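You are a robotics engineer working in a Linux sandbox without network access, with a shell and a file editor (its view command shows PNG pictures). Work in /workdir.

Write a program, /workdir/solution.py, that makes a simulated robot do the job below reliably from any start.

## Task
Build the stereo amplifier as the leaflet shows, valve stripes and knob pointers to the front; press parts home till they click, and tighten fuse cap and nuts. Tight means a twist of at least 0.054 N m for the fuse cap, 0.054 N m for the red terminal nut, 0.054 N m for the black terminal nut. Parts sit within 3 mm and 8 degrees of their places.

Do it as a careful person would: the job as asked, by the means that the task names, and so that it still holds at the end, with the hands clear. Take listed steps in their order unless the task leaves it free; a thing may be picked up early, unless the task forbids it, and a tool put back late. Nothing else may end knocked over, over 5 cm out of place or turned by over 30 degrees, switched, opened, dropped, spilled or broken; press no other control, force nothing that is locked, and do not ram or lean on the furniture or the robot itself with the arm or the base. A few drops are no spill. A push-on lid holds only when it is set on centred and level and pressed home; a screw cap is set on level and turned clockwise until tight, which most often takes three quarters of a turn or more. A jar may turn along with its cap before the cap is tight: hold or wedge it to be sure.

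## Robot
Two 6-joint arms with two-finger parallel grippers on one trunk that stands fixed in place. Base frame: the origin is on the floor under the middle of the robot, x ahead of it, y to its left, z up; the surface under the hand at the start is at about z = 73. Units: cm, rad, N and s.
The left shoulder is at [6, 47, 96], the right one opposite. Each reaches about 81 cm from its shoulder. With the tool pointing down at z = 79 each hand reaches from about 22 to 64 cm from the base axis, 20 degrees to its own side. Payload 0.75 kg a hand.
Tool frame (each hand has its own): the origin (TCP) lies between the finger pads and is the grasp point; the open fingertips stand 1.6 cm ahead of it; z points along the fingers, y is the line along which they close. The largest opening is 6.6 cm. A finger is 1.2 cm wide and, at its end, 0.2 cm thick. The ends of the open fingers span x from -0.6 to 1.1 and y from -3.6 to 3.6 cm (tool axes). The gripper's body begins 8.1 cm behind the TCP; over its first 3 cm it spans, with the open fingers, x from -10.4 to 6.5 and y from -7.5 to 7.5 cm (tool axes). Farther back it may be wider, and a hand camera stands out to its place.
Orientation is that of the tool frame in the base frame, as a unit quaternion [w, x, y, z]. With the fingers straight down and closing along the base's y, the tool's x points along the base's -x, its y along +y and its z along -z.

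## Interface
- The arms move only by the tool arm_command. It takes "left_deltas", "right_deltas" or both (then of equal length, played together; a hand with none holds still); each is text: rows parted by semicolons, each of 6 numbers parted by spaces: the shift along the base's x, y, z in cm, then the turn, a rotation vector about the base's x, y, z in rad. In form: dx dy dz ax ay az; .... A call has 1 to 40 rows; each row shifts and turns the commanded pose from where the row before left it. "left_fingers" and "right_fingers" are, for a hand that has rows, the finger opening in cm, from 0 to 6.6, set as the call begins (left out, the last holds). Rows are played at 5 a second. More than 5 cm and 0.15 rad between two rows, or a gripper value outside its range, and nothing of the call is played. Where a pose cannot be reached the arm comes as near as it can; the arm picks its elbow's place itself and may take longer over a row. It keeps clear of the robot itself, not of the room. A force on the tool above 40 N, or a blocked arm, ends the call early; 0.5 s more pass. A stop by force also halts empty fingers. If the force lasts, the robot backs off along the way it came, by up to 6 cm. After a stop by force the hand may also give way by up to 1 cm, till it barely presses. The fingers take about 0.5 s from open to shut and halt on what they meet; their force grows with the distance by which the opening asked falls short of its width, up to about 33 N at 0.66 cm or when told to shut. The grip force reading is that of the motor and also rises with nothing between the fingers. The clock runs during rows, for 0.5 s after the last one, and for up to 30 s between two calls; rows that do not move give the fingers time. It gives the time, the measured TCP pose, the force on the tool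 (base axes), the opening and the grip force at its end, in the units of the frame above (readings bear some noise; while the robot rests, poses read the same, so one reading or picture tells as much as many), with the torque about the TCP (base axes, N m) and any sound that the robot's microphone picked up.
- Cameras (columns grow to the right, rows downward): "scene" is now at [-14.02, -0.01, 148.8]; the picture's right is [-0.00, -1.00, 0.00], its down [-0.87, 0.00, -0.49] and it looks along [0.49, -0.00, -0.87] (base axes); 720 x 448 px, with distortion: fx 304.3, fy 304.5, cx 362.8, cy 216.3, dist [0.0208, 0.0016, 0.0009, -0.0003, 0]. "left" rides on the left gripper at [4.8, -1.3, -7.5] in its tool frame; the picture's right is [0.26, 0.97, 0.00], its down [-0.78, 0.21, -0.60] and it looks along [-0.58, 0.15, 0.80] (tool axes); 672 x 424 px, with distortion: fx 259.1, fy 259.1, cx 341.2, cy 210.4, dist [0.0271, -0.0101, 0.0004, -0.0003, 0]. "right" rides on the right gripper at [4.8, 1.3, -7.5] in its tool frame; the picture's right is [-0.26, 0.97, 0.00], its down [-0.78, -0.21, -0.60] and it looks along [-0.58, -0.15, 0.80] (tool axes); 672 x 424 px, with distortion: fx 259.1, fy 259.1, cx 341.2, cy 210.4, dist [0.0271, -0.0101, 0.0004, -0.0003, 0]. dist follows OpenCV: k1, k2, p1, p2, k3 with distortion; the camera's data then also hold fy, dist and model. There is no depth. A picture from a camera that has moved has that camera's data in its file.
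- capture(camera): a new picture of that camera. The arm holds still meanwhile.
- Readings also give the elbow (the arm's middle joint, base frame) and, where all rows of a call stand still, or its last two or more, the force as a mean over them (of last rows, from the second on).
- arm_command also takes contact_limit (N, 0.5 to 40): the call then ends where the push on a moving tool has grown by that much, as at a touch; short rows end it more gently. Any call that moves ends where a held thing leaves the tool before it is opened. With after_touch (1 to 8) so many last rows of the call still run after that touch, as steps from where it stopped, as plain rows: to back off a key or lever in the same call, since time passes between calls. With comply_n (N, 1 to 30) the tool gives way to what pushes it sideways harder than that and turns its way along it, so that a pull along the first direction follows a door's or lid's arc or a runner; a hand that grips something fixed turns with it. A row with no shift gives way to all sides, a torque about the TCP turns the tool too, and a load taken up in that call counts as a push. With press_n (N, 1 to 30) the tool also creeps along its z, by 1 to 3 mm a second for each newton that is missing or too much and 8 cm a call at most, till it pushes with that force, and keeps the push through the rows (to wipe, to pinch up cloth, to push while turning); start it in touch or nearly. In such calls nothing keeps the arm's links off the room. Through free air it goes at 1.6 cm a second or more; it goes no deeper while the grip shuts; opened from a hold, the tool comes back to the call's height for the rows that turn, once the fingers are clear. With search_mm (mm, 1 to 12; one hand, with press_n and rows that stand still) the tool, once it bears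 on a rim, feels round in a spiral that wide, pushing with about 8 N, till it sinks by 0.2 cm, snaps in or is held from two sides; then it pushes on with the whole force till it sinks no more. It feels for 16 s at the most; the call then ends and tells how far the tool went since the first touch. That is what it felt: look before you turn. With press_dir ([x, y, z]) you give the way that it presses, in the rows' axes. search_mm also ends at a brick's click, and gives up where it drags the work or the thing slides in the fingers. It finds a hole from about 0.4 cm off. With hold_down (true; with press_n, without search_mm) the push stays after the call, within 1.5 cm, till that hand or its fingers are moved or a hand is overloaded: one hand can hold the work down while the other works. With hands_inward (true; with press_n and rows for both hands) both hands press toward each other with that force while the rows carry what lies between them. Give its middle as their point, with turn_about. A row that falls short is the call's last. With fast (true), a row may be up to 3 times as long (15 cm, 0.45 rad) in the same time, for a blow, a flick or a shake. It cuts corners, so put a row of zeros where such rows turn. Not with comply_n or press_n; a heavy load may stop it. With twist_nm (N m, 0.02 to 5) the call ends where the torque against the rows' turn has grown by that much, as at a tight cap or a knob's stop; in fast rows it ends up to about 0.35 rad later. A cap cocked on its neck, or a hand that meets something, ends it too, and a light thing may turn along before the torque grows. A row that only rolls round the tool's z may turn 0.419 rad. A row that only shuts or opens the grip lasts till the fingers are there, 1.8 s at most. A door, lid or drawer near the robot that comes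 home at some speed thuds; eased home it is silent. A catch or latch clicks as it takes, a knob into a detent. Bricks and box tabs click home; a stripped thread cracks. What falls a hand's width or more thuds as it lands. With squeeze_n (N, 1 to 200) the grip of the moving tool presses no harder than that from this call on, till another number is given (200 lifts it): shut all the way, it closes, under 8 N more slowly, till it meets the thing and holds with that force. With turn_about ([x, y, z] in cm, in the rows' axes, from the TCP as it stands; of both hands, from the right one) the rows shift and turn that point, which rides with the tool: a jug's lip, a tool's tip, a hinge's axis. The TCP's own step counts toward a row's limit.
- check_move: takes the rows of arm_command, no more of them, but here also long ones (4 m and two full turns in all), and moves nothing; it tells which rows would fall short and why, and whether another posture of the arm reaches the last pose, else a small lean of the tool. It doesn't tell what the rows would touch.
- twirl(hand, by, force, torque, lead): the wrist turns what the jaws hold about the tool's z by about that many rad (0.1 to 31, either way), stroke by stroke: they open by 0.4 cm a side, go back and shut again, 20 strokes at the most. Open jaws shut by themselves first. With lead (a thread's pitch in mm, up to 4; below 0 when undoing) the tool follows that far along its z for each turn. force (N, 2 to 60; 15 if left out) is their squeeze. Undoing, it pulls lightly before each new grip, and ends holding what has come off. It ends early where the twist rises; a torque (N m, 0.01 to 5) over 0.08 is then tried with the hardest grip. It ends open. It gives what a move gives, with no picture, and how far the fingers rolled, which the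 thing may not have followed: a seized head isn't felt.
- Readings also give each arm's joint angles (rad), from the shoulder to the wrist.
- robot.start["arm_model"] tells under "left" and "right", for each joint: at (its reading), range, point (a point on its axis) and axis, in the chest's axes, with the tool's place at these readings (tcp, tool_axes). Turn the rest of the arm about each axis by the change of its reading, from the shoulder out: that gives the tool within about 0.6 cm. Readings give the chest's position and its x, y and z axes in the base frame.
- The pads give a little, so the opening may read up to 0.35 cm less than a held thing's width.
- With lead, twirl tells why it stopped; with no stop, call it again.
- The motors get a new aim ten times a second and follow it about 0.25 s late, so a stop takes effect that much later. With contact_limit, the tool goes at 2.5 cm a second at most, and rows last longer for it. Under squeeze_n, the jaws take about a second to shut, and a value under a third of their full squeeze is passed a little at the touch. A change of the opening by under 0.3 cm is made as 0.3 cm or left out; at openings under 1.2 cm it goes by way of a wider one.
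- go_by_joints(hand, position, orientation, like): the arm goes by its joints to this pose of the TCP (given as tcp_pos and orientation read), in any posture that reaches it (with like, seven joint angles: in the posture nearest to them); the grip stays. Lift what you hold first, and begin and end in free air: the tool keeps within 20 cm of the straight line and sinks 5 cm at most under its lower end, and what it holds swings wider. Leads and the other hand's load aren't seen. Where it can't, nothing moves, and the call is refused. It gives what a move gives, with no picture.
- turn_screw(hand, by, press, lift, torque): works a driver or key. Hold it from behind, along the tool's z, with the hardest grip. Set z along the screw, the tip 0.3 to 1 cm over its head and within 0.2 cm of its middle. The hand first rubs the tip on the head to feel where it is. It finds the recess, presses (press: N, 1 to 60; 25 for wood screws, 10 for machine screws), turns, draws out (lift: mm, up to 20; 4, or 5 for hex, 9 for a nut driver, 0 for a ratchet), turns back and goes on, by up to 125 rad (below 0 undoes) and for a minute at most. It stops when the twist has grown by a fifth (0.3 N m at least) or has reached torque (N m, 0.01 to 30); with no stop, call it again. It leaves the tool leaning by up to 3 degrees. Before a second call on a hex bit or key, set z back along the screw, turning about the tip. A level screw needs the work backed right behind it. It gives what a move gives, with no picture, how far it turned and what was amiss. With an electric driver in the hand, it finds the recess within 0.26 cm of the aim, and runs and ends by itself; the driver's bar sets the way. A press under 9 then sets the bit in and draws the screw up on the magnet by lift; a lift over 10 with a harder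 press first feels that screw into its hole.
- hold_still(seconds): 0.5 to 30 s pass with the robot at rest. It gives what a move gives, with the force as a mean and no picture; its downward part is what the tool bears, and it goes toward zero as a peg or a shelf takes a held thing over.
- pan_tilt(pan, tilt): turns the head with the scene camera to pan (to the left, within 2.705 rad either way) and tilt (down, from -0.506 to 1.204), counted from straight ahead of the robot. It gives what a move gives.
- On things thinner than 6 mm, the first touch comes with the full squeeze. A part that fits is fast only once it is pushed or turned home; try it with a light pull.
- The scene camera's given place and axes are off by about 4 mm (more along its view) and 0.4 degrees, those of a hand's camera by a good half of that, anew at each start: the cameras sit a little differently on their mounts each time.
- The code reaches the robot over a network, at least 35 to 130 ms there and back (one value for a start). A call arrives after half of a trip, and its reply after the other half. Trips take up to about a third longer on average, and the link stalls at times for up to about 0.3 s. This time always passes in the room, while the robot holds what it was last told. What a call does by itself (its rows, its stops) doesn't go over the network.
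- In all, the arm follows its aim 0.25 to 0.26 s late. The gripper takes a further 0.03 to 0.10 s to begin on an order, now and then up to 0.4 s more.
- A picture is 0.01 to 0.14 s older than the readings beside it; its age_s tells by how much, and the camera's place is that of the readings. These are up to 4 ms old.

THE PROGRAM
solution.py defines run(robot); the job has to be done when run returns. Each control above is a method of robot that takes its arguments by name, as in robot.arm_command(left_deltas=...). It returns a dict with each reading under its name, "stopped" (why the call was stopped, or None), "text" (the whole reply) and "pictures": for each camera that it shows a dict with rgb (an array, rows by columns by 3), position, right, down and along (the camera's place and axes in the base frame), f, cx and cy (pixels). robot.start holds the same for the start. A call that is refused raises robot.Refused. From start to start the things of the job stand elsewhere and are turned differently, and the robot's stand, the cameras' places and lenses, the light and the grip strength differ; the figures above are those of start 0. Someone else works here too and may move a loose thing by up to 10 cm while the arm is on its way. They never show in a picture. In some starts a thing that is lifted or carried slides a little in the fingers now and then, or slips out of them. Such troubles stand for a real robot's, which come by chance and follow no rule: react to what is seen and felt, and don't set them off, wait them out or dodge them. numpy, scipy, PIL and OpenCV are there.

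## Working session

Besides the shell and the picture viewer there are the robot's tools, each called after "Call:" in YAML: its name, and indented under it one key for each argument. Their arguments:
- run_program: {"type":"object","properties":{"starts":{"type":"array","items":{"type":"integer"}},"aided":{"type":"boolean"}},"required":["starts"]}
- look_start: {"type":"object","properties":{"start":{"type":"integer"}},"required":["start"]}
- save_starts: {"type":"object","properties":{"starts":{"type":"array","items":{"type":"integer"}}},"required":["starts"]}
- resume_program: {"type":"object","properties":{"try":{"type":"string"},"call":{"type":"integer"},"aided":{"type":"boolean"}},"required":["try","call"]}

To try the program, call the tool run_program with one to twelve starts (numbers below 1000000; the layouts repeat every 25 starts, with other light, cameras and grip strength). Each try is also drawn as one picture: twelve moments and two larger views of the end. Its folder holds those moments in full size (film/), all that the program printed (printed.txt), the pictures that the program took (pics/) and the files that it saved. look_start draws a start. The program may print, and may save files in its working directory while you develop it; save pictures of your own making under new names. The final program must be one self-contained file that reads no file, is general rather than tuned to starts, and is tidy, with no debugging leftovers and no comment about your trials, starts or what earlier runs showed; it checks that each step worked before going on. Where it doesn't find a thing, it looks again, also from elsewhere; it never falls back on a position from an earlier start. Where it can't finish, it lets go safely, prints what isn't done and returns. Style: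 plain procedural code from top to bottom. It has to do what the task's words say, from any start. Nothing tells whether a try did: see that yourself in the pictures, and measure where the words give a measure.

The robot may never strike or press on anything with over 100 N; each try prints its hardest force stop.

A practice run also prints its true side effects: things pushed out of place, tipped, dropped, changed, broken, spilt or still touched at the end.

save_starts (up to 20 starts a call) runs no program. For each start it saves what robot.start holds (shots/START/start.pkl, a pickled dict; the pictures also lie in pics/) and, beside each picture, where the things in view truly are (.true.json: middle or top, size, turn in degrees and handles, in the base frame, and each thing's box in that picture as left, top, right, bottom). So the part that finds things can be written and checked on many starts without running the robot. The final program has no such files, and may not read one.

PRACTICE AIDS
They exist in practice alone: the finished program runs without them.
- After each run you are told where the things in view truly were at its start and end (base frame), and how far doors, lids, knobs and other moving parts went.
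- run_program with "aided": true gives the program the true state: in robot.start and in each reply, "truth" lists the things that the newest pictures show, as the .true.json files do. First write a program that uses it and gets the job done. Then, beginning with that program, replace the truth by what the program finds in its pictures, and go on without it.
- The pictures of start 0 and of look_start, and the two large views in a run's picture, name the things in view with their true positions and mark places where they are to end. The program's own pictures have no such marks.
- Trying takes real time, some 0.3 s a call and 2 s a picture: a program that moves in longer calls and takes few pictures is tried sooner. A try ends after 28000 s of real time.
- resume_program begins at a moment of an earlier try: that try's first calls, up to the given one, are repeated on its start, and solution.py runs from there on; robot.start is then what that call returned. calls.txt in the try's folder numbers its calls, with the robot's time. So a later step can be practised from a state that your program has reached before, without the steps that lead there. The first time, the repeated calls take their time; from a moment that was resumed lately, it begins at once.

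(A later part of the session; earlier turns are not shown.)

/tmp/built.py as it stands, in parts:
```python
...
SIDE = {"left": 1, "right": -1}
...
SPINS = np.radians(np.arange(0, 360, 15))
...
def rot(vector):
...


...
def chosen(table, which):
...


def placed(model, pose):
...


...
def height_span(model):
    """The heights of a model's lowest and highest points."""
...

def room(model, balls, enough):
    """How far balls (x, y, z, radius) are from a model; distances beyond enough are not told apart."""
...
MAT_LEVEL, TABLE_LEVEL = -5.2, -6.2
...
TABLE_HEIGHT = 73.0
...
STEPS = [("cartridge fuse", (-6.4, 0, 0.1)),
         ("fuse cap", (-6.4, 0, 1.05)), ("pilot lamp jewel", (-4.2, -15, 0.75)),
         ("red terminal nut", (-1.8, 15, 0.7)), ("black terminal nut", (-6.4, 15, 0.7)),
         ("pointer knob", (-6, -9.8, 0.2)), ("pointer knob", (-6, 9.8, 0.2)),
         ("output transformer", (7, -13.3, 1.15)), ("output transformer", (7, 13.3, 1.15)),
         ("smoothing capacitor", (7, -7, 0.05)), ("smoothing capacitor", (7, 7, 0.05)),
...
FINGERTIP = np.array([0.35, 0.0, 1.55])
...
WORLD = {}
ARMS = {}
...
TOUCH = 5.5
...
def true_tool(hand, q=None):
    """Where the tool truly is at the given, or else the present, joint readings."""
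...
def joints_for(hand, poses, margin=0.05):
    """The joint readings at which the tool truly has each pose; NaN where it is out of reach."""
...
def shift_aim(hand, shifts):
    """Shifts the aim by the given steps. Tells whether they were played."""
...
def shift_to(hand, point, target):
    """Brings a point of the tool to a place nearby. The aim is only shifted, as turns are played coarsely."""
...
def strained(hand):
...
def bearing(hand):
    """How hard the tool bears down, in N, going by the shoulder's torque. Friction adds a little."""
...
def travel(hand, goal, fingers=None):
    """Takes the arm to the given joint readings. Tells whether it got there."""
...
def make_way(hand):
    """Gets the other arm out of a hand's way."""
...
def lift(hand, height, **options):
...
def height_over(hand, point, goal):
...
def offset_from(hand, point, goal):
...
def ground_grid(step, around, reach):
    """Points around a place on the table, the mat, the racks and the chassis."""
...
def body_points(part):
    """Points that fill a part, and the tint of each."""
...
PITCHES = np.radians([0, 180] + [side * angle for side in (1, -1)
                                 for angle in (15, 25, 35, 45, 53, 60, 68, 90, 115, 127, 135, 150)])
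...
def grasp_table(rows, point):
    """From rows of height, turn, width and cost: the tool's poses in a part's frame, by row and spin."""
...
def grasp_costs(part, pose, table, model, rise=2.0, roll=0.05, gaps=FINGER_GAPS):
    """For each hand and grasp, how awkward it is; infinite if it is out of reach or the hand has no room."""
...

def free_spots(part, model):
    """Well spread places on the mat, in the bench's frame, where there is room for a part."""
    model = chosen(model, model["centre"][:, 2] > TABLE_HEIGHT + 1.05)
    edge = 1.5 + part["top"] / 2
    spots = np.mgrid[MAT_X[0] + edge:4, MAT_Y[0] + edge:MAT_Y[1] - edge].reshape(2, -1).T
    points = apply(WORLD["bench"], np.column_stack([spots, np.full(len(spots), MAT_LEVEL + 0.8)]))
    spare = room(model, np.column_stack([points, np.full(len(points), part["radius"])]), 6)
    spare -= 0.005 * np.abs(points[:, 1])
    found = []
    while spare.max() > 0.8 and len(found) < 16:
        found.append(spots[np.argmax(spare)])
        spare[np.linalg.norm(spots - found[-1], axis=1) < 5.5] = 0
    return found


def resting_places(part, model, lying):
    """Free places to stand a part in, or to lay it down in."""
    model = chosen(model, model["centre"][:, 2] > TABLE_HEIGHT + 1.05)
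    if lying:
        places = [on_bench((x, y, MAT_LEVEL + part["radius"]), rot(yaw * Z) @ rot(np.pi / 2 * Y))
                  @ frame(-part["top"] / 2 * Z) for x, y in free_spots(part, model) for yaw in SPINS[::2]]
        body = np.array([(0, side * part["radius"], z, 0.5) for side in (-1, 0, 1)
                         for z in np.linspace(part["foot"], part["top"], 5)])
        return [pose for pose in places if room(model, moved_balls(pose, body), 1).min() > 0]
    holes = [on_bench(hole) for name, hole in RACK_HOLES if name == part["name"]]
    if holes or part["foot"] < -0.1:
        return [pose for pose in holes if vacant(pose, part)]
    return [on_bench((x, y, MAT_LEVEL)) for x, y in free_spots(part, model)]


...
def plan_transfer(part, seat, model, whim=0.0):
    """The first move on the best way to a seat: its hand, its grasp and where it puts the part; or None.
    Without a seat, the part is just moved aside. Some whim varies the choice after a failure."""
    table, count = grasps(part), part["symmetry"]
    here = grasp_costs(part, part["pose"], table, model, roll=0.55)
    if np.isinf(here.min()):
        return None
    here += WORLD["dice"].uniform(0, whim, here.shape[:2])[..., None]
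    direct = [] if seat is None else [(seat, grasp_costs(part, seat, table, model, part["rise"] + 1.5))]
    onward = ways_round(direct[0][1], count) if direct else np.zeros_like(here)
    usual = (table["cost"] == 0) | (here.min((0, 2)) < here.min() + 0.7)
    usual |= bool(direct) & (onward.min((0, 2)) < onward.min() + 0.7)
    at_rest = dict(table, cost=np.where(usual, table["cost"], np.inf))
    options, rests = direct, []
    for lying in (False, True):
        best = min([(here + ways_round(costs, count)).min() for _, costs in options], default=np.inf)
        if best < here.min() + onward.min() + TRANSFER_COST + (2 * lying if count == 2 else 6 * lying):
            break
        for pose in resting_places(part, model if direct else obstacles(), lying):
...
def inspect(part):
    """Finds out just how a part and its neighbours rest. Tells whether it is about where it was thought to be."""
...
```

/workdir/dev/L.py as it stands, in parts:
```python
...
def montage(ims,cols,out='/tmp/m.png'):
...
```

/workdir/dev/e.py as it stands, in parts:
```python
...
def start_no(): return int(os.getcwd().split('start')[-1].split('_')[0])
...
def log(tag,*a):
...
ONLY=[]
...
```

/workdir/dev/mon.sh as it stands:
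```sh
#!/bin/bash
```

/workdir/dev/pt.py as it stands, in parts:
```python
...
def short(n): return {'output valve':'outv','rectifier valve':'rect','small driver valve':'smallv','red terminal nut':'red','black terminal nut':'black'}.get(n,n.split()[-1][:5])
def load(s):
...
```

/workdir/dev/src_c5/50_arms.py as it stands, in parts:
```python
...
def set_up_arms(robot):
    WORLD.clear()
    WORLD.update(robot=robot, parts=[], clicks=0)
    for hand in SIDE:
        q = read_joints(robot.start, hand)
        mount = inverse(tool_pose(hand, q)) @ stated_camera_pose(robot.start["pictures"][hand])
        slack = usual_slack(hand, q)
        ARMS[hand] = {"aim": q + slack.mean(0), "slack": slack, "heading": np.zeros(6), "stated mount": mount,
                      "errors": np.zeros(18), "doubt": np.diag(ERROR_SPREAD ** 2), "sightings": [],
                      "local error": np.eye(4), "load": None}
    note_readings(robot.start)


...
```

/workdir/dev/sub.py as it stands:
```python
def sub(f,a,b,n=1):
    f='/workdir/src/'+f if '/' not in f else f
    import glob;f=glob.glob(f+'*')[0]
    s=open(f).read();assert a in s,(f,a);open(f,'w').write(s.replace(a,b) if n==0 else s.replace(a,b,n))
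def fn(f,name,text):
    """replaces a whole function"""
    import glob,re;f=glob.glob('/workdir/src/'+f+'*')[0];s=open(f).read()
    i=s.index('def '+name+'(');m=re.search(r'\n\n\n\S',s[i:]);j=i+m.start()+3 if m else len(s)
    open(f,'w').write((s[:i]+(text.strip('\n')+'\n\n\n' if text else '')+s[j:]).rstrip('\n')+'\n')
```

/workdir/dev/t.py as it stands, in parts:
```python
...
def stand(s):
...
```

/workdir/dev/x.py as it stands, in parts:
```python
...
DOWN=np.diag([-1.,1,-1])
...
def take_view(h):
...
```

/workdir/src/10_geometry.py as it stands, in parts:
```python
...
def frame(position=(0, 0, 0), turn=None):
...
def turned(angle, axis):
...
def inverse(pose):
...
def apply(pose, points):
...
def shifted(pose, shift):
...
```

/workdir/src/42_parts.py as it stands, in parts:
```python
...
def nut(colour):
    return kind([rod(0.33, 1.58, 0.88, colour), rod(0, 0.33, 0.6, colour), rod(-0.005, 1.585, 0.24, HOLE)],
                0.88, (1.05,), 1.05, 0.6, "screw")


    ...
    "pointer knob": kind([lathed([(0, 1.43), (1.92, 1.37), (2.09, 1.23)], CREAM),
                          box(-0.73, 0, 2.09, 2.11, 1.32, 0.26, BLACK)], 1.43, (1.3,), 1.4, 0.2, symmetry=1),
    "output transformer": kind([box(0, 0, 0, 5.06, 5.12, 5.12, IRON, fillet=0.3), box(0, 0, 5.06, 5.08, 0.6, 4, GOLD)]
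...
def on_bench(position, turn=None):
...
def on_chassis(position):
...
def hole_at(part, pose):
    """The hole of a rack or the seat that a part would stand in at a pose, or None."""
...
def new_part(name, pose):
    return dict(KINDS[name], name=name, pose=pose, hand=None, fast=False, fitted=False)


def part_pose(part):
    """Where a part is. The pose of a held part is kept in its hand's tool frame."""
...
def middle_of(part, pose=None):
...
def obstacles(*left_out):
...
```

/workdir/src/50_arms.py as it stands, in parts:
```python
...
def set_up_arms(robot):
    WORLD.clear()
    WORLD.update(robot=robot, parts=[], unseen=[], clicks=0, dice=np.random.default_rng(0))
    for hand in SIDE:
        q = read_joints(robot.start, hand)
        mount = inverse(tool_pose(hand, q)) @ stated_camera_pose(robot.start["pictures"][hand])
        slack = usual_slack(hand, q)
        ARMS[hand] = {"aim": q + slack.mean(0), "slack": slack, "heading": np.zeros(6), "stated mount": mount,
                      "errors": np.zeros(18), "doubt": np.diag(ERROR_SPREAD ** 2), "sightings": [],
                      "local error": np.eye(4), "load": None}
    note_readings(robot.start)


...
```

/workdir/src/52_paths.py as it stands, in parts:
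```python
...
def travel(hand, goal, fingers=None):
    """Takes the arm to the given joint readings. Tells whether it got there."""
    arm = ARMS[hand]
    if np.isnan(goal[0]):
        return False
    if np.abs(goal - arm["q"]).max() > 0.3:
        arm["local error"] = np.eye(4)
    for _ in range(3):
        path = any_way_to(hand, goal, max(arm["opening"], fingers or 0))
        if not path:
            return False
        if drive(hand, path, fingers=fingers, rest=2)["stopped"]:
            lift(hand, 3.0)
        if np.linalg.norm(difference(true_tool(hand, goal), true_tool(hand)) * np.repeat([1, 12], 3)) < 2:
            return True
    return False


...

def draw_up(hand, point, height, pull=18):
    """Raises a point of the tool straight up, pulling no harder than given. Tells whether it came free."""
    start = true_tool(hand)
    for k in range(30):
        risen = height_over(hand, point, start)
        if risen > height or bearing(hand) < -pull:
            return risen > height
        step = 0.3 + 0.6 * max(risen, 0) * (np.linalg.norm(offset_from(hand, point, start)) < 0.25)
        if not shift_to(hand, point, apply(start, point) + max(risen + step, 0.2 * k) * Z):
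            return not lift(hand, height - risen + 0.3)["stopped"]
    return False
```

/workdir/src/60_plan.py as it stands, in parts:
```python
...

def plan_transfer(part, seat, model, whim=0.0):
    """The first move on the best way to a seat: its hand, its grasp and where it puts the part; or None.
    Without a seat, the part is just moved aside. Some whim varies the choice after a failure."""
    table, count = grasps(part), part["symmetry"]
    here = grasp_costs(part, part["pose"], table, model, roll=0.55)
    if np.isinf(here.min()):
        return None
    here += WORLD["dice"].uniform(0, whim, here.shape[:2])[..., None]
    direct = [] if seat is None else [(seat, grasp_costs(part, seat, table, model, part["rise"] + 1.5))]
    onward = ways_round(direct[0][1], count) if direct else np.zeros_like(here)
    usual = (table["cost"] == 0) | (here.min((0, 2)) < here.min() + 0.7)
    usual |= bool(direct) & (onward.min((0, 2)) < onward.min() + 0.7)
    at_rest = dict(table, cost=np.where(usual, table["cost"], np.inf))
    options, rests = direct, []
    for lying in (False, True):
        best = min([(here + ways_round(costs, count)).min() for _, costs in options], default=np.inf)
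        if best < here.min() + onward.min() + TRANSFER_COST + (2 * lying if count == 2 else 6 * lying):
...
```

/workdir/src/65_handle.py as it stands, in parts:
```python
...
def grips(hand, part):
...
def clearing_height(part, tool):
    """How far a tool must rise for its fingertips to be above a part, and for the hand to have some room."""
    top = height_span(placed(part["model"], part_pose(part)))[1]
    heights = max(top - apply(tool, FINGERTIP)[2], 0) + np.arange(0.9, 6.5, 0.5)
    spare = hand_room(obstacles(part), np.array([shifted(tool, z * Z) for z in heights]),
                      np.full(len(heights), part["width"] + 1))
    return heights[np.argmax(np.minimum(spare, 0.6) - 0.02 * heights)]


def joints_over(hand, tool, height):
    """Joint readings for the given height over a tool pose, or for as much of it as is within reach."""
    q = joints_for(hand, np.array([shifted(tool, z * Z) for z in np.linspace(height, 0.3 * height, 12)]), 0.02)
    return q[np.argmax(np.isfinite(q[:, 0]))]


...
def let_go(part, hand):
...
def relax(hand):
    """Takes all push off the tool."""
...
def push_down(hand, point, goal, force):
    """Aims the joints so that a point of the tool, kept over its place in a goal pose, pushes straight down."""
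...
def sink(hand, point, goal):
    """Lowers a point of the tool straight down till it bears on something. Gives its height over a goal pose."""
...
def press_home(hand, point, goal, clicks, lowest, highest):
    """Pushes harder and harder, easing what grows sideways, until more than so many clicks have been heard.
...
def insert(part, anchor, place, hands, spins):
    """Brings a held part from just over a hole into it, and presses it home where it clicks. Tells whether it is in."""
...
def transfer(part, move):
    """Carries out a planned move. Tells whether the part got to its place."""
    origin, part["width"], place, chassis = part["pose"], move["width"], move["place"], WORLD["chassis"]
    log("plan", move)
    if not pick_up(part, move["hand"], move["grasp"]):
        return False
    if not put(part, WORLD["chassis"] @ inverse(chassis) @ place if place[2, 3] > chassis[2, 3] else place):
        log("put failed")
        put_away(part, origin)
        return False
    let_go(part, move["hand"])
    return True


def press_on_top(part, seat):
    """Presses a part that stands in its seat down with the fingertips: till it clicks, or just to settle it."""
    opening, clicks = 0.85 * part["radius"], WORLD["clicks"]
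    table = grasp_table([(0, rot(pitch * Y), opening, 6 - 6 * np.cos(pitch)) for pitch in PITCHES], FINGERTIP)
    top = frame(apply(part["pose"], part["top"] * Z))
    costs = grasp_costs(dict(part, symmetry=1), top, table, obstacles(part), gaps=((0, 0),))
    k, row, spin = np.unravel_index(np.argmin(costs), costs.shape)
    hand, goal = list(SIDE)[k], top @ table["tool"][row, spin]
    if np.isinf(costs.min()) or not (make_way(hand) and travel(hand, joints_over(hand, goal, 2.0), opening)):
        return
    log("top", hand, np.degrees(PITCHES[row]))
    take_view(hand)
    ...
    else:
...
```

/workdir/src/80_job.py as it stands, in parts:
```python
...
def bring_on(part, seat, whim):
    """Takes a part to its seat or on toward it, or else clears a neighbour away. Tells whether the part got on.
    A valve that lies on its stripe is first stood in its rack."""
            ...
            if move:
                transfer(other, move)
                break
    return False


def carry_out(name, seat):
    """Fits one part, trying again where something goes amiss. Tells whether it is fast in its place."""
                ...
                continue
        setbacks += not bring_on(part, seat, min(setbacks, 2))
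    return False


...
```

```bash
cd /workdir/dev; cp -r ../src src_029; grep -n "new_part\|lower(\|draw_up(\|joints_over(" ../src/*.py | grep -v "^../src/65"; cat > /tmp/ed.py <<'E'
import sys;sys.path.insert(0,'/workdir/dev')
from sub import *
sub('50',', clicks=0, dice=np.random.default_rng(0))',', clicks=0)')
sub('42','fast=False, fitted=False)','fast=False, fitted=False, tried=[])')
sub('60','def plan_transfer(part, seat, model, whim=0.0):','def plan_transfer(part, seat, model):')
sub('60','Some whim varies the choice after a failure.','Grasps like those that have failed are shunned.')
sub('60','''    here += WORLD["dice"].uniform(0, whim, here.shape[:2])[..., None]
''','''    tools = shifted(part["pose"], -middle_of(part)) @ table["tool"]
    for dislike, tool in enumerate(part["tried"], 1):
        here += dislike * np.exp(-np.sum((tools - tool) ** 2 * (3, 3, 3, 0.5), (-1, -2)))
''')
sub('80',', whim)',')',0)
sub('80','bring_on(part, seat, min(setbacks, 2))','bring_on(part, seat)')
sub('65','''    log("plan", move)
''','''    part["tried"].append(shifted(origin @ move["grasp"], -middle_of(part)))
    log("plan", move)
''')
sub('65','''    let_go(part, move["hand"])
    return True''','''    let_go(part, move["hand"])
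    part["tried"].clear()
    return True''')
sub('52','''            lift(hand, 3.0)
''','''            lift(hand, 3.0)
            if arm["load"] and not grips(hand, arm["load"]):
                return False
''')
fn('52','lower','''
def way_up(tool):
    """The shift for each cm of height by which open fingers pass a part between them, also where they stand aslant."""
    across = tool[:3, 1] * (abs(tool[2, 1]) > 0.1)
    return (Z - across[2] * across) / (1 - across[2] ** 2)


def lower(hand, point, goal):
    """Lowers a point of the tool to its place in a goal pose, correcting sideways on the way down."""
    way = way_up(goal)
    for _ in range(30):
        height = height_over(hand, point, goal)
        if height < 0.08 or bearing(hand) > TOUCH + 2 or strained(hand):
            break
        centred = np.linalg.norm(offset_from(hand, point, shifted(goal, height * way))) < min(0.06 + 0.2 * height, 0.2)
        step = np.clip(0.45 * height, 0.2, 0.8) if centred else 0.05
        if not shift_to(hand, point, apply(goal, point) + max(height - step, 0) * way):
            break
''')
fn('52','draw_up','''
def draw_up(hand, point, height, pull=18):
    """Raises a point of the tool, pulling no harder than given. Tells whether it came free."""
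    start = true_tool(hand)
    way = Z if ARMS[hand]["load"] else way_up(start)
    for k in range(30):
        risen = height_over(hand, point, start)
        if risen > height or bearing(hand) < -pull:
            return risen > height
        centred = np.linalg.norm(offset_from(hand, point, shifted(start, risen * way))) < 0.25
        step = 0.3 + 0.6 * max(risen, 0) * centred
        if not shift_to(hand, point, apply(start, point) + max(risen + step, 0.2 * k) * way):
            return not lift(hand, height - risen + 0.3)["stopped"]
    return False
''')
sub('65','np.array([shifted(tool, z * Z) for z in heights]),','np.array([shifted(tool, z * way_up(tool)) for z in heights]),')
sub('65','''    q = joints_for(hand, np.array([shifted(tool, z * Z) for z in np.linspace(height, 0.3 * height, 12)]), 0.02)
''','''    heights = np.linspace(height, 0.3 * height, 12)
    q = joints_for(hand, np.array([shifted(tool, z * way_up(tool)) for z in heights]), 0.02)
''')
sub('42','0.88, (1.05,), 1.05','0.88, (1.05, 0.7), 1.05')
sub('42','1.43, (1.3,), 1.4','1.43, (1.3, 0.8), 1.4')
E
python /tmp/ed.py; python build.py /tmp/s.py; cat ../src/67_screw.py ../src/59_survey.py ../src/58_find.py
```

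```text
../src/42_parts.py:124:def new_part(name, pose):
../src/52_paths.py:116:def lower(hand, point, goal):
../src/52_paths.py:128:def draw_up(hand, point, height, pull=18):
../src/58_find.py:138:        part = new_part(name, None)
unused set() False lines 2282 long []
def plan_stroke(part, seat):
    """The hand and the tool poses for the best clockwise stroke round a cap or nut; or None."""
    height = part["grips"][0] + part["proud"] / 2
    table = grasp_table([(height, rot(pitch * Y), part["width"], 10 - 10 * np.cos(pitch)) for pitch in PITCHES],
                        pinch_point(part))
    costs, lengths = grasp_costs(part, seat, table, obstacles(part)), (3, 5, 8, 12, 16)
    runs = np.array([np.max([np.roll(costs, k, 2) for k in range(length + 1)], 0) + 40 / length for length in lengths])
    for best in np.argsort(runs, axis=None)[:np.isfinite(runs).sum()]:
        n, k, row, spin = np.unravel_index(best, runs.shape)
        hand, tools = list(SIDE)[k], seat @ table["tool"][row, spin - np.arange(lengths[n] + 1)]
        if np.abs(np.diff(joints_for(hand, tools), axis=0)).max() < 0.6:
            log("screw", hand, np.degrees(PITCHES[row]), lengths[n])
            return hand, tools
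    return None


def screw_down(part, seat):
    """Turns a cap or nut, stroke by stroke, till its twist stops the hand twice running. Tells whether it did.
    Such a stop jerks the hand back, so a last short stroke follows, in which the fingers slip."""
    part["width"], point = 2 * part["radius"], pinch_point(part)
    stroke = plan_stroke(part, seat)
    if not stroke or not reach_round(part, stroke[0], inverse(part["pose"]) @ stroke[1][0]):
        return False
    hand, tools = stroke
    path, steps, stops = joints_for(hand, tools, 0), 0, 0
    while np.isfinite(path).all() and steps < len(SPINS) * (3 + 15 * part["proud"]):
        command(hand, [STILL] * 5, fingers=0, squeeze_n=20)
        if not grips(hand, part):
            break
        if stops == 2:
            reply = drive(hand, list(path[1:3]), pace=0.5)
            log("stroke", hand, point, tools[2], reply, -1)
            break
        reply = drive(hand, list(path[1:]), pace=0.5 if stops else 1.0, twist_nm=TIGHT)
        reached = int(np.argmin(np.abs(path - ARMS[hand]["q"]).sum(1)))
        stops = ("torque" in str(reply["stopped"])) * (1 + stops * (reached < 2))
        steps += max(reached, 4)
        log("stroke", hand, point, tools[reached], reply, reached)
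        command(hand, [STILL] * 2, fingers=part["width"] + 1.1)
        drive(hand, list(path[max(reached - 1, 0)::-1]), rest=1)
        for _ in range(3):
            if np.linalg.norm(apply(true_tool(hand), point) - apply(tools[0], point)) > 0.12:
                shift_to(hand, point, apply(tools[0], point))
    let_go(part, hand)
    return stops == 2
def calibrate_arms():
    """Each hand looks at the chassis in many postures, from well above it at first."""
    for hand in SIDE:
        drive(hand, [home_joints(hand)])
    WORLD["unseen"] = [unseen_model()]
    for hand, side in SIDE.items():
        target = on_bench((-1, 7 * side, 0))[:3, 3]
        for distance in (24, 22, 18, 16, 16, 16):
            eyes = eyes_around(target, (distance, distance + 4), (45, 60, 75))
            if look_from(hand, target, eyes, 0.2 * np.linalg.norm(eyes - target, axis=1), novelty=3):
                take_view(hand)
        go_home(hand)


def survey(ground, need):
    """Maps of views that show each point of the ground about as often as needed."""
    model, maps = obstacles(), []
    lack = np.where(room(model, np.insert(ground, 3, 0.3, -1), 1) > 0, need, 0.0)
    for hand, side in SIDE.items():
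        make_way(hand)
        while True:
            own = lack.clip(0) * (side * ground[..., 1] > -1)
            wanted = ndimage.gaussian_filter(own, 2.5, mode="constant") * (own > 0)
            if wanted.max() < 0.15 * need:
                break
            target = ground.reshape(-1, 3)[np.argmax(wanted)]
            near = (np.linalg.norm(ground - target, axis=-1) < 7) & (own > 0)
            eyes = eyes_around(target, (17, 21, 27), (45, 60, 75))
            costs = 0.15 * np.linalg.norm(eyes - target, axis=1) - 2 * unit(eyes - target)[:, 2]
            costs -= 5 * share_seen(model, ground[near][::3], eyes)
            for view in maps:
                costs += 2 * np.exp(-np.sum((eyes - view["pose"][:3, 3]) ** 2, 1) / 60)
            there = look_from(hand, target, eyes, costs, novelty=0.5)
            lack[near] -= 0.15 * need if there else need
            if there:
                maps.append(tint_map(take_view(hand)))
                strike_off(maps[-1:], parts_model())
                lack -= sighted(maps[-1], ground)[0]
        go_home(hand)
    return maps


def search(around, reach, need):
    """Forgets the loose parts near a place, and looks there for all that are missing."""
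    WORLD["parts"] = [part for part in WORLD["parts"]
                      if part["fitted"] or np.linalg.norm(middle_of(part) - around) > reach - 5]
    WORLD["unseen"] = [unseen_model()]
    maps = survey(ground_grid(2, around, reach) + 0.8 * Z, need)
    WORLD["unseen"] = []
    if maps:
        find_parts(maps, ground_grid(0.5, around, reach))
    log("search", maps, reach)
# ---------------------------------------------------------------------------
# Finding the loose parts: by their colours first, and then by their edges.
# ---------------------------------------------------------------------------

# The colours that parts are found by, and the middle and spread of the hues that each shows.
TINTS = np.array([[SHINY, (3.1, -0.25, 0), (0.25, 0.25, 0.08)], [BLACK, (2.45, -0.12, -0.04), (0.2, 0.2, 0.08)],
                  [BLUE, (2.75, -2.0, -0.3), (0.25, 0.35, 0.15)], [CREAM, (3.2, 0.15, 0.17), (0.15, 0.2, 0.09)],
                  [RED, (2.75, 1.5, -1.7), (0.25, 0.6, 0.5)], [GREEN, (2.7, -0.7, 2.3), (0.3, 0.5, 0.8)]])
CELL = 3
# The corners of the ground that is searched, in the bench's frame.
GROUND = np.array([(-23, -56), (21, 56.1)])


def tint_map(view):
    """A coarse map of a view: how far off known things are, and how much better each tint fits than they do."""
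    pixels = np.mgrid[:view["size"][0]:CELL, :view["size"][1]:CELL].T.astype(float)
    model, shape = joined([WORLD["fixtures"], WORLD["surroundings"]]), pixels.shape[:2]
    first, depth, normal = cast(model, view["pose"][:3, 3], unit(rays(view, pixels.reshape(-1, 2))))
    expected = shaded(model, first, normal).reshape(*shape, 3)
    depth = depth.reshape(shape) * in_sight(view, pixels)
    seen = sample(cv2.GaussianBlur(view["image"], (0, 0), 1), pixels)
    level = (depth > 0) & (normal[:, 2].reshape(shape) > 0.9) & (expected[..., 0] > 0)
    seen = hues(seen / (np.median(seen[level] / expected[level], 0) if level.any() else 1))
    plain = hues(expected)
    roughness = (ndimage.morphological_gradient(seen[..., 0], 3)
                 - 5 * ndimage.morphological_gradient(plain, (5, 5, 1)).sum(-1))
    gap = seen - plain
    gap[..., 0] = np.abs(gap[..., 0] - gap[..., 0].clip(-0.2, 0.1)) + (roughness - 0.05).clip(0)
    odd = np.linalg.norm(gap / (np.abs(plain) * (0, 0.12, 0.25) + (0.1, 0.15, 0.06)), axis=-1).clip(0, 3)
    odd[expected[..., 0] < 0] = 1.5
    gains = odd[..., None] - np.linalg.norm((seen[..., None, :] - TINTS[:, 1]) / TINTS[:, 2], axis=-1)
    return dict(view, pixels=pixels, depth=depth, gains=(gains / 1.5).clip(-1, 1))


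def strike_off(maps, model):
    """Takes what a model covers out of the maps."""
    model = dict(model, half=model["half"] + 0.15)
    for view in maps:
        depth = cast(model, view["pose"][:3, 3], unit(rays(view, view["pixels"].reshape(-1, 2))))[1]
        depth = depth.reshape(view["depth"].shape)
        covered = depth < view["depth"]
        view["depth"][covered], view["gains"][covered] = depth[covered], view["gains"][covered].clip(-1, 0)


def sighted(view, points):
    """How well a map shows each point, and its row and column there."""
    pixels = project(view, points)
    column, row = np.moveaxis((pixels / CELL + 0.5).astype(int) * in_sight(view, pixels)[..., None], -1, 0)
    distance = np.linalg.norm(points - view["pose"][:3, 3], axis=-1)
    return (distance < view["depth"][row, column]) * (2 - distance / 22).clip(0, 1), row, column


def likeness(maps, points, tints):
    """For each point, how much the maps look like its tint there."""
    total, weights = 0, 0.5
    for view in maps:
        weight, row, column = sighted(view, points)
        total, weights = total + weight * view["gains"][row, column, tints], weights + weight
    return total / weights


def ground_grid(step, around, reach):
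    """Points around a place on the table, the mat, the racks and the chassis."""
    middle = apply(inverse(WORLD["bench"]), around)[:2].clip(*GROUND)
    low, high = (middle - reach).clip(*GROUND), (middle + reach).clip(*GROUND)
    points = np.moveaxis(np.mgrid[low[0]:high[0]:step, low[1]:high[1]:step, TABLE_LEVEL:0:10][..., 0], 0, -1)
    points = apply(WORLD["bench"], points)
    slabs = chosen(WORLD["fixtures"], (WORLD["fixtures"]["form"] == BOX) & (WORLD["fixtures"]["half"][:, 0] > 1))
    for centre, turn, half in zip(slabs["centre"], slabs["turn"], slabs["half"]):
        over = np.all(np.abs((points - centre) @ turn)[..., :2] < half[:2] + 0.5, -1)
        points[over, 2] = np.maximum(points[over, 2], centre[2] + half[2])
    return points


def body_points(part):
    """Points that fill a part, and the tint of each."""
    model, side = part["model"], np.linspace(-0.75, 0.75, 3) * part["radius"]
    points = np.array(list(itertools.product(side, side, np.linspace(0.15, part["top"] - 0.15, 5), [0])))
    if part["symmetry"] != 2:
        points = points[points[:, 0] * points[:, 1] == 0]
    inside = np.array([room(chosen(model, [k]), points, 1) < 0.05 for k in range(len(model["form"]))])
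    tints = np.argmin(np.linalg.norm(model["colour"][inside.argmax(0), None] - TINTS[:, 0], axis=2), 1)
    return points[inside.any(0), :3], tints[inside.any(0)]


def best_by_colour(part, maps, spot, tilt):
    """Of the poses in which a part rests near a spot with a given tilt, the score and pose of the best."""
    points, tints = body_points(part)
    pose = turned(tilt, Y) @ frame(-part["top"] / 2 * Z)
    spot = spot - height_span(placed(part["model"], pose))[0] * Z
    poses = np.array([frame(spot, rot(yaw * Z)) @ pose
                      for yaw in (SPINS if np.sin(tilt) > 0.1 or part["symmetry"] == 2 else [0])])
    for step in (0.16 * part["top"] + 0.2, 0.05 * part["top"] + 0.1):
        poses = np.concatenate([shifted(poses, (x * step, y * step, 0)) for x in range(-2, 3) for y in range(-2, 3)])
        scores = likeness(maps, points @ np.swapaxes(poses[:, :3, :3], 1, 2) + poses[:, None, :3, 3], tints)
        scores = np.mean([scores[:, tints == tint].mean(1) for tint in set(tints)], 0)
        poses = poses[np.argsort(-scores)[:8]]
    return scores.max(), poses[0]


def confirmed(part, maps, pose):
    """A part's pose as fitted to the views that show it best, and the share of its edges that they have."""
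    points = apply(pose, body_points(part)[0])
    views = sorted(maps, key=lambda view: -sighted(view, points)[0].sum())[:4]
    return fit_pose(chosen(part["model"], ~marks_of(part)), views, joined([WORLD["fixtures"], parts_model(part)]),
                    pose, frame(middle_of(part, pose)), RESTING_SPREAD)


def likeliest_pose(part, maps, ground):
    """Where a part that is not in a rack most likely rests, or None."""
    points, tints = body_points(part)
    hope = likeness(maps, ground + min(part["radius"], 1.4) * Z, tints.max())
    hope = ndimage.uniform_filter(hope, 1 + 2 * int(1.4 * part["radius"] * np.mean(tints == tints.max())))
    model, found = obstacles(part), [(0.6, None)]
    for _ in range(6):
        spot = ground.reshape(-1, 3)[np.argmax(hope)]
        if hope.max() < -0.2:
            break
        hope[np.linalg.norm(ground - spot, axis=2) < 1 + part["top"] / 2] = -1
        near = sorted(maps, key=lambda view: -sighted(view, spot + points)[0].sum())[:6]
        guesses = [best_by_colour(part, near, spot, tilt)
                   for tilt in ((0.4, np.pi / 2) if part["symmetry"] == 2 else (0, np.pi / 2, np.pi))]
        for colour, guess in guesses:
            if colour > max(0, max(score for score, _ in guesses) - 0.25):
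                pose, match = confirmed(part, maps, guess)
                sunk = room(model, np.column_stack([apply(pose, points), np.zeros(len(points))]), 1) < -0.2
                found.append((match + 0.7 * colour - 2 * sunk.mean(), pose))
                log("candidate", part, pose, match, found[-1][0])
    return max(found, key=lambda one: one[0])[1]


def find_parts(maps, ground):
    """Looks for the parts that are missing, in their racks first."""
    by_size = sorted(STEPS, key=lambda step: -KINDS[step[0]]["radius"] * KINDS[step[0]]["top"])
    for name, hole in RACK_HOLES + [(name, None) for name, _ in by_size]:
        if sum(part["name"] == name for part in WORLD["parts"]) == sum(step[0] == name for step in STEPS):
            continue
        part = new_part(name, None)
        if not hole:
            part["pose"] = likeliest_pose(part, maps, ground)
        elif vacant(on_bench(hole)):
            pose, match = confirmed(part, maps, on_bench(hole))
            log("candidate", part, pose, match, 0)
            if match > 0.4 and np.linalg.norm(difference(pose, on_bench(hole))[:5]) < 0.6:
                part["pose"] = pose
        if part["pose"] is not None:
            WORLD["parts"].append(part)
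            strike_off(maps, placed(part["model"], part["pose"]))
```

```bash
cd /workdir/dev; cat > mc.py <<'E'
"""the planner on single parts at random places"""
from pt import *
rng=np.random.default_rng(int(sys.argv[1]));out=[];t0=time.time()
while time.time()-t0<float(sys.argv[2]):
    s=rng.choice(3);load(s);i=rng.choice([1,3,4,5,6,7,8,9,10,13,14,11,15,0,2]);name,seat=STEPS[i]
    WORLD['parts']=[dict(new_part(n,on_bench(x)),fitted=True) for n,x in STEPS[:i]]
    p=new_part(name,None);g=ground_grid(.5,WORLD['bench'][:3,3],100)
    tilt=rng.choice([0,np.pi/2,np.pi/2,np.pi]) if p['top']<3 and p['foot']>-.1 else np.pi/2
    while True:
        spot=g[rng.integers(g.shape[0]),rng.integers(g.shape[1])];b=apply(inverse(WORLD['bench']),spot)
        if b[2]>-5 or abs(b[1])>47 or b[0]>14 or spot[0]<20: continue
        pose=turned(tilt,Y)@turned(rng.choice(4)*np.pi/2 if p['symmetry']==2 else rng.uniform(0,7),Z)@frame(-p['top']/2*Z)
        p['pose']=frame(spot-height_span(placed(p['model'],pose))[0]*Z,rot(rng.uniform(0,7)*Z))@pose
        pts=apply(p['pose'],body_points(p)[0])
        if room(obstacles(),np.c_[pts,np.full(len(pts),.25*p['radius'])],1).min()>-.02-.25*p['radius']*(tilt!=np.pi/2): break
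    WORLD['parts'].append(p);n=0
    for n in range(6):
        pl=plan_transfer(p,on_bench(seat),obstacles(p))
        if not pl: break
        p['pose']=pl['place']
        if np.linalg.norm((pl['place']-on_bench(seat))[:3,3])<.5: break
    out.append((s,name,round(np.degrees(tilt)),b[0],b[1],n,pl is not None))
pickle.dump(out,open(f'/tmp/mc{sys.argv[1]}.pkl','wb'))
E
(python mc.py 1 400 & python mc.py 2 400; wait); cat > mcv.py <<'E'
from pt import *
o=sum((pickle.load(open(f'/tmp/mc{k}.pkl','rb')) for k in (1,2)),[]);print(len(o),sum(not x[-1] for x in o),'lost midway',sum(not x[-1] and x[-2]>0 for x in o),'endless',sum(x[-2]==5 for x in o))
ims=[]
for s in range(3):
    im=np.full((260,620,3),255,'uint8');P=lambda x,y:(int(310-6*y),int(100-6*x))
    cv2.rectangle(im,P(-9.1,17),P(10.7,-17),(0,0,0));cv2.rectangle(im,P(MAT_X[0],MAT_Y[0]),P(MAT_X[1],MAT_Y[1]),(200,100,0))
    for k in range(20):
        if np.allclose(stand(k),stand(s),atol=1):
            load(k)
            for p in WORLD['parts']: cv2.drawMarker(im,P(*apply(inverse(WORLD['bench']),middle_of(p))[:2]),(90,90,90),0,4)
    for x in o:
        if x[0]==s:
            cv2.circle(im,P(x[3],x[4]),2,(0,180,0) if x[-1] else (0,0,255),-1)
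            if not x[-1]: cv2.putText(im,short(x[1])[:4]+('' if x[2]==90 else str(x[2])),P(x[3],x[4]),0,.33,(0,0,200))
    ims.append(im)
montage(ims,1)
E
python mcv.py
```

```text
2236 125 lost midway 0 endless 0
```

View /tmp/m.png

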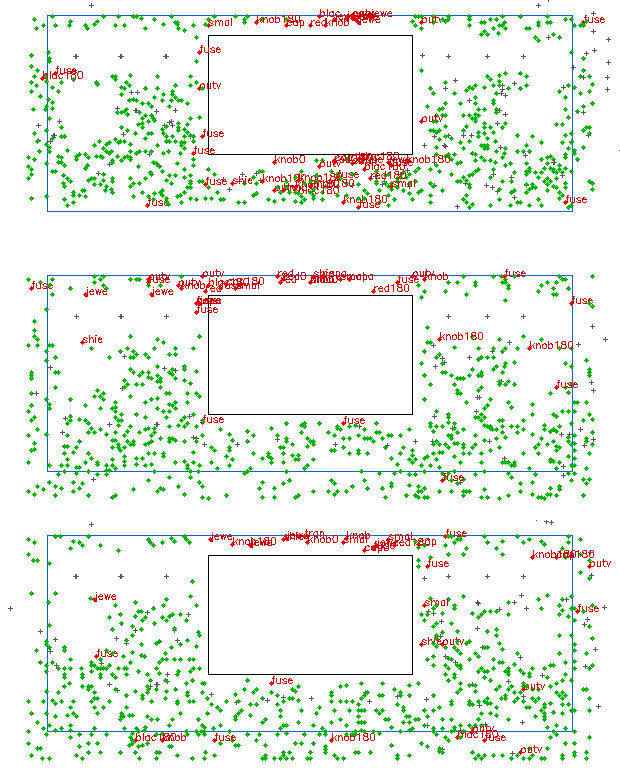

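```bash
cd /workdir/dev; cat > /tmp/a.py <<'E'
import sys;sys.path.insert(0,'/workdir/dev')
from pt import *
import collections
C=collections.Counter()
for k in range(20):
    load(k)
    for p in WORLD['parts']:
        b=apply(inverse(WORLD['bench']),middle_of(p));t=round(np.degrees(np.arccos(p['pose'][2,2]))/30)*30
        C[short(p['name']),t]+=1
        if (stand(k)[0]<40 and abs(b[1])<20) or b[0]>10: print(k,stand(k)[0].round(),short(p['name']),b.round(1),t)
print(sorted(C.items()))
o=sum((pickle.load(open(f'/tmp/mc{k}.pkl','rb')) for k in (1,2)),[])
for x in o:
    if not x[-1] and abs(x[4])>21: print(x[0],short(x[1]),x[2],round(x[3],1),round(x[4],1),end=' | ')
E
python /tmp/a.py
```

```text
0 38.0 smallv [  7.4 -18.8  -4.2] 90
0 38.0 shiel [ -7.6 -19.1  -3.8] 90
0 38.0 capac [-13.6  11.7  -3.7] 90
0 38.0 trans [ 16.9 -39.7  -3. ] 90
0 38.0 cap [-14.4 -16.5  -4.3] 90
2 48.0 black [ 17.  -37.8  -5.4] 0
3 38.0 capac [-13.3  14.4  -3.7] 90
3 38.0 trans [ 14.4 -47.3  -3.6] 90
3 38.0 cap [-11.7 -16.2  -4.2] 90
4 48.0 trans [ 16.2 -40.2  -3. ] 90
5 38.0 trans [-14.9  13.4  -2.6] 90
5 38.0 red [-14.  -16.5  -4.4] 0
6 38.0 capac [-12.3   9.   -3.7] 90
6 38.0 trans [ 10.  -49.8  -3.6] 90
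6 38.0 red [-14.  -12.1  -4.4] 0
8 48.0 trans [15.9 36.4 -2.9] 90
9 48.0 jewel [ 16.5 -39.4  -5.3] 90
9 48.0 black [ 11.3 -46.7  -5.4] 0
10 38.0 capac [-13.5   8.2  -3.7] 90
10 38.0 red [-12.7 -10.9  -4.4] 0
10 38.0 black [ 18.8 -37.3  -5.4] 90
14 38.0 shiel [-14.3  -7.1  -3.8] 90
14 38.0 trans [15.8 36.4 -2.9] 90
14 38.0 black [ 10.5 -39.8  -4.4] 0
15 38.0 shiel [-12.3 -15.1  -3.9] 90
15 38.0 trans [ 11.4 -47.2  -3.2] 90
16 38.0 jewel [ 15.8 -38.1  -5.3] 90
16 38.0 capac [-6.1 19.9 -3.7] 90
16 38.0 shiel [-13.5 -12.3  -3.9] 90
16 38.0 capac [-12.4  11.3  -3.8] 90
18 38.0 red [-12.7  -1.3  -4.4] 0
[(('black', 0), 16), (('black', 90), 1), (('black', 180), 3), (('cap', 90), 20), (('capac', 0), 6), (('capac', 90), 34), (('fuse', 0), 20), (('jewel', 90), 18), (('knob', 0), 40), (('outv', 0), 40), (('rect', 0), 20), (('red', 0), 20), (('shiel', 90), 40), (('smallv', 0), 38), (('smallv', 90), 2), (('trans', 30), 2), (('trans', 90), 36), (('trans', 120), 1), (('trans', 180), 1)]
2 fuse 90 -20.0 -29.0 | 2 knob 180 10.5 -37.0 | 2 jewel 90 3.5 36.0 | 0 fuse 90 13.0 -45.5 | 0 fuse 90 -17.5 27.0 | 2 black 180 -19.5 -24.5 | 1 fuse 90 12.0 46.5 | 2 fuse 90 1.5 -44.5 | 1 knob 90 12.0 21.5 | 1 outv 90 13.5 27.0 | 2 fuse 90 14.0 -22.5 | 1 shiel 90 3.0 38.0 | 2 fuse 90 -6.0 35.5 | 1 fuse 90 13.0 27.0 | 2 outv 90 9.0 -46.5 | 0 black 180 3.5 44.5 | 1 jewel 90 11.0 37.5 | 1 fuse 90 9.5 -43.5 | 2 black 180 -20.0 29.0 | 1 fuse 90 -20.0 -22.0 | 0 fuse 90 -17.0 -42.5 | 1 knob 180 2.0 -36.5 | 2 outv 90 -22.0 -35.0 | 2 cap 180 10.5 -41.0 | 0 fuse 90 4.5 42.5 | 1 fuse 90 -4.5 -41.0 | 2 outv 90 -4.0 -22.0 | 2 outv 90 -11.5 -35.5 | 1 fuse 90 14.0 -32.5 | 1 jewel 90 11.0 26.5 | 1 knob 180 3.5 -21.5 | 2 knob 90 -20.0 24.5 | 1 outv 90 12.5 22.0 | 2 outv 90 -18.5 -27.0 | 
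```

```bash
cd /workdir/dev; python - <<'E'
s=open('mc.py').read()
s=s.replace("i=rng.choice([1,3,4,5,6,7,8,9,10,13,14,11,15,0,2])","i=rng.choice([1,2,3,4,5,7,8,9,10,13,14])")
s=s.replace("tilt=rng.choice([0,np.pi/2,np.pi/2,np.pi]) if p['top']<3 and p['foot']>-.1 else np.pi/2","tilt=rng.choice([0,0,0,np.pi/2,np.pi]) if 'nut' in name else 0 if 'knob' in name else np.pi/2")
s=s.replace("s=rng.choice(3)","s=rng.choice([0,0,1,2])").replace("or b[0]>14 or spot[0]<20","or b[0]>10 or abs(b[1])>22 or b[0]<-16")
open('mc2.py','w').write(s)
E
(python mc2.py 1 240 & python mc2.py 2 240; wait); sed -i 's/np.full((260,620,3)/np.full((330,620,3)/; s/(int(310-6\*y),int(100-6\*x))/(int(310-12*y),int(125-12*x))/' mcv.py; python mcv.py
```

```text
1118 50 lost midway 0 endless 0
```

View /tmp/m.png

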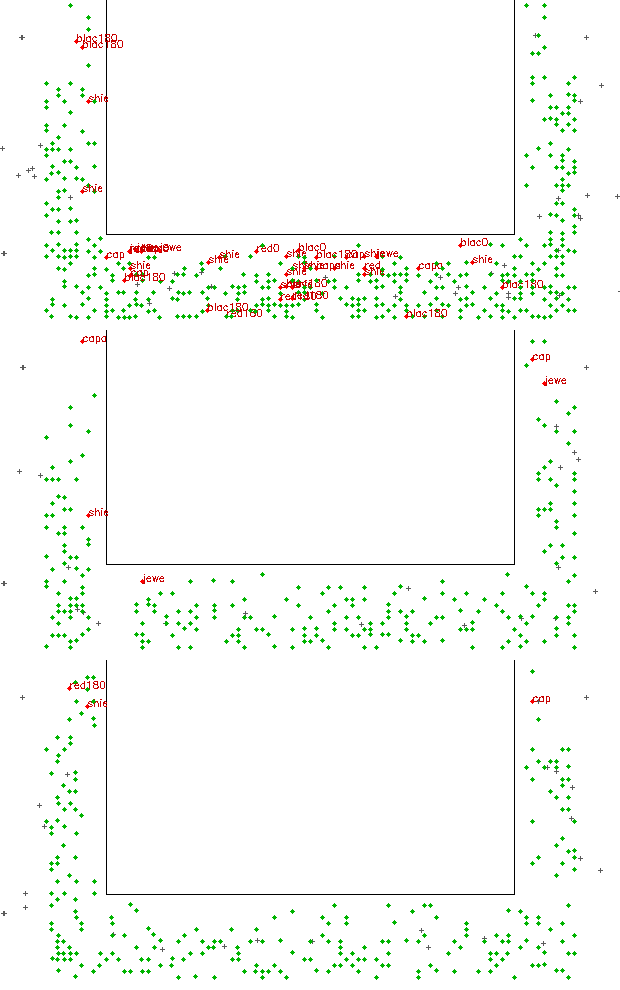

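```bash
cd /workdir/dev; cat > /tmp/ed.py <<'E'
import sys;sys.path.insert(0,'/workdir/dev')
from sub import *
fn('65','press_on_top','''
def touch(part, spot, opening):
    """Sets the fingertips of a hand on a spot on top of a part. Gives that hand, if one can, and its pose there."""
    table = grasp_table([(0, rot(pitch * Y), opening, 6 - 6 * np.cos(pitch)) for pitch in PITCHES], FINGERTIP)
    costs = grasp_costs(dict(part, symmetry=1), frame(spot), table, obstacles(part), gaps=((0, 0),))
    k, row, spin = np.unravel_index(np.argmin(costs), costs.shape)
    hand, goal = list(SIDE)[k], frame(spot) @ table["tool"][row, spin]
    if np.isinf(costs.min()) or not (make_way(hand) and travel(hand, joints_over(hand, goal, 2.0), opening)):
        return None, None
    log("top", hand, np.degrees(PITCHES[row]))
    take_view(hand)
    lower(hand, FINGERTIP, shifted(goal, 0.3 * Z))
    sink(hand, FINGERTIP, goal)
    return hand, goal


def press_on_top(part, seat):
    """Presses a part that stands in its seat down with the fingertips: till it clicks, or just to settle it."""
    top, clicks = apply(part["pose"], part["top"] * Z), WORLD["clicks"]
    hand, goal = touch(part, top, 0.85 * part["radius"])
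    if not hand:
        return
    goal = shifted(goal, apply(on_chassis(seat), part["top"] * Z) - top)
    if part["fast"]:
        for force in (8, 14):
            push_down(hand, FINGERTIP, goal, force)
    else:
        press_home(hand, FINGERTIP, goal, clicks, -0.9, np.inf)
    relax(hand)
    draw_up(hand, FINGERTIP, 1.5)
    part["fast"] |= WORLD["clicks"] > clicks


def roll_out(part):
    """With the fingertips on it, draws a part a little away from what hems it in."""
    middle = middle_of(part)
    ways = part["radius"] * np.array([rot(spin * Z) @ X for spin in SPINS])
    way = ways[np.argmax(room(above_mat(obstacles(part)), np.insert(middle + ways, 3, 0, 1), 8))]
    top = np.r_[middle[:2], height_span(placed(part["model"], part["pose"]))[1]]
    hand, _ = touch(part, top - 0.35 * way, 0)
    if hand:
        for share in (0.1, 0.6, 1.1):
            shift_aim(hand, [(top + share * way - apply(true_tool(hand), FINGERTIP)) * (0.5, 0.5, 0)] * 2)
        relax(hand)
        draw_up(hand, FINGERTIP, 2.0)
''')
sub('60','''def free_spots(part, model):
    """Well spread places on the mat, in the bench's frame, where there is room for a part."""
    model = chosen(model, model["centre"][:, 2] > TABLE_HEIGHT + 1.05)
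''','''def above_mat(model):
    return chosen(model, model["centre"][:, 2] > TABLE_HEIGHT + 1.05)


def free_spots(part, model):
    """Well spread places on the mat, in the bench's frame, where there is room for a part."""
''')
sub('60','spare = room(model, np.column_stack([points, np.full','spare = room(above_mat(model), np.column_stack([points, np.full')
sub('60','''    """Free places to stand a part in, or to lay it down in."""
    model = chosen(model, model["centre"][:, 2] > TABLE_HEIGHT + 1.05)
''','''    """Free places to lay a part down in, or to stand it in; if it is on its head, also that way up."""
    model = above_mat(model)
''')
sub('60','''    return [on_bench((x, y, MAT_LEVEL)) for x, y in free_spots(part, model)]
''','''    stands = [np.eye(4)] + [frame(part["top"] * Z, DOWN)] * bool(part_pose(part)[2, 2] < -0.9)
    return [on_bench((x, y, MAT_LEVEL)) @ stand for x, y in free_spots(part, model) for stand in stands]
''')
sub('60','usual = (table["cost"] == 0) |','usual = (table["cost"] <= 0.8 * (part["top"] < 3)) |')
sub('80','''                transfer(other, move)
                break
    return False
''','''                transfer(other, move)
                return False
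    if hole_at(part, part["pose"]) is None:
        roll_out(part)
    return False
''')
sub('80','or else clears a neighbour away.','or else makes room around it.')
E
python /tmp/ed.py; python build.py /tmp/s.py; (python mc2.py 1 150 & python mc2.py 2 150; wait); python - <<'E'
import pickle
o=sum((pickle.load(open(f'/tmp/mc{k}.pkl','rb')) for k in (1,2)),[]);print(len(o),sum(x[-2]==5 for x in o))
for x in o:
    if not x[-1] or x[-2]>3: print(x[0],x[1],x[2],round(x[3],1),round(x[4],1),x[-2],end=' | ')
E
cat > /workdir/solution.py <<'E'
import sys; sys.path.insert(0,'/workdir/dev'); import e
from e import *
e.ONLY[:]=[8,13] if start_no()==11 else [13]
if start_no()!=11:
    inner=L.carry_out
    def c(name,seat):
        if STEPS.index((name,seat))==13:
            p=min([p for p in WORLD['parts'] if p['name']==name],key=lambda p:np.linalg.norm(middle_of(p)-WORLD['bench'][:3,3]));inspect(p)
            r=L.room
            def neg(m,b,d):
                return -r(m,b,d) if d==8 else r(m,b,d)
            L.room=neg;L.roll_out(p);L.room=r;print('PUSHED TO WALL')
            WORLD['parts']=[o if o is p or o['name']!=name else dict(o,fitted=True,fastening='loose') for o in WORLD['parts']]
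        return inner(name,seat)
    L.carry_out=c
else: e.ONLY[:]=[7,8,13]
run=e.run
E
```

```text
unused set() False lines 2309 long []
617 0
0 red terminal nut 0 -10.5 4.5 0 | 0 valve shield 90 -12.0 15.0 0 | 0 valve shield 90 2.0 18.5 0 | 0 valve shield 90 -11.0 -4.5 0 | 0 black terminal nut 0 -10.5 1.0 0 | 1 pilot lamp jewel 90 6.0 -19.5 0 | 1 smoothing capacitor 90 9.5 19.0 0 | 0 valve shield 90 -11.0 2.0 0 | 0 pilot lamp jewel 90 -10.5 15.0 0 | 0 fuse cap 90 -10.5 14.0 0 | 0 pilot lamp jewel 90 -11.0 -5.5 0 | 0 valve shield 90 -12.0 1.5 0 | 0 red terminal nut 90 -12.0 -4.5 0 | 0 valve shield 90 -12.5 2.0 0 | 0 smoothing capacitor 90 -12.0 -9.0 0 | 0 fuse cap 90 -12.5 15.0 0 | 0 valve shield 90 -5.5 19.0 0 | 2 fuse cap 90 7.0 -18.5 0 | 0 pilot lamp jewel 90 -10.5 12.5 0 | 0 valve shield 90 -13.5 2.5 0 | 0 valve shield 90 -12.0 0.5 0 | 0 black terminal nut 0 -10.0 -12.5 0 | 0 valve shield 90 -12.5 -4.5 0 | 
```

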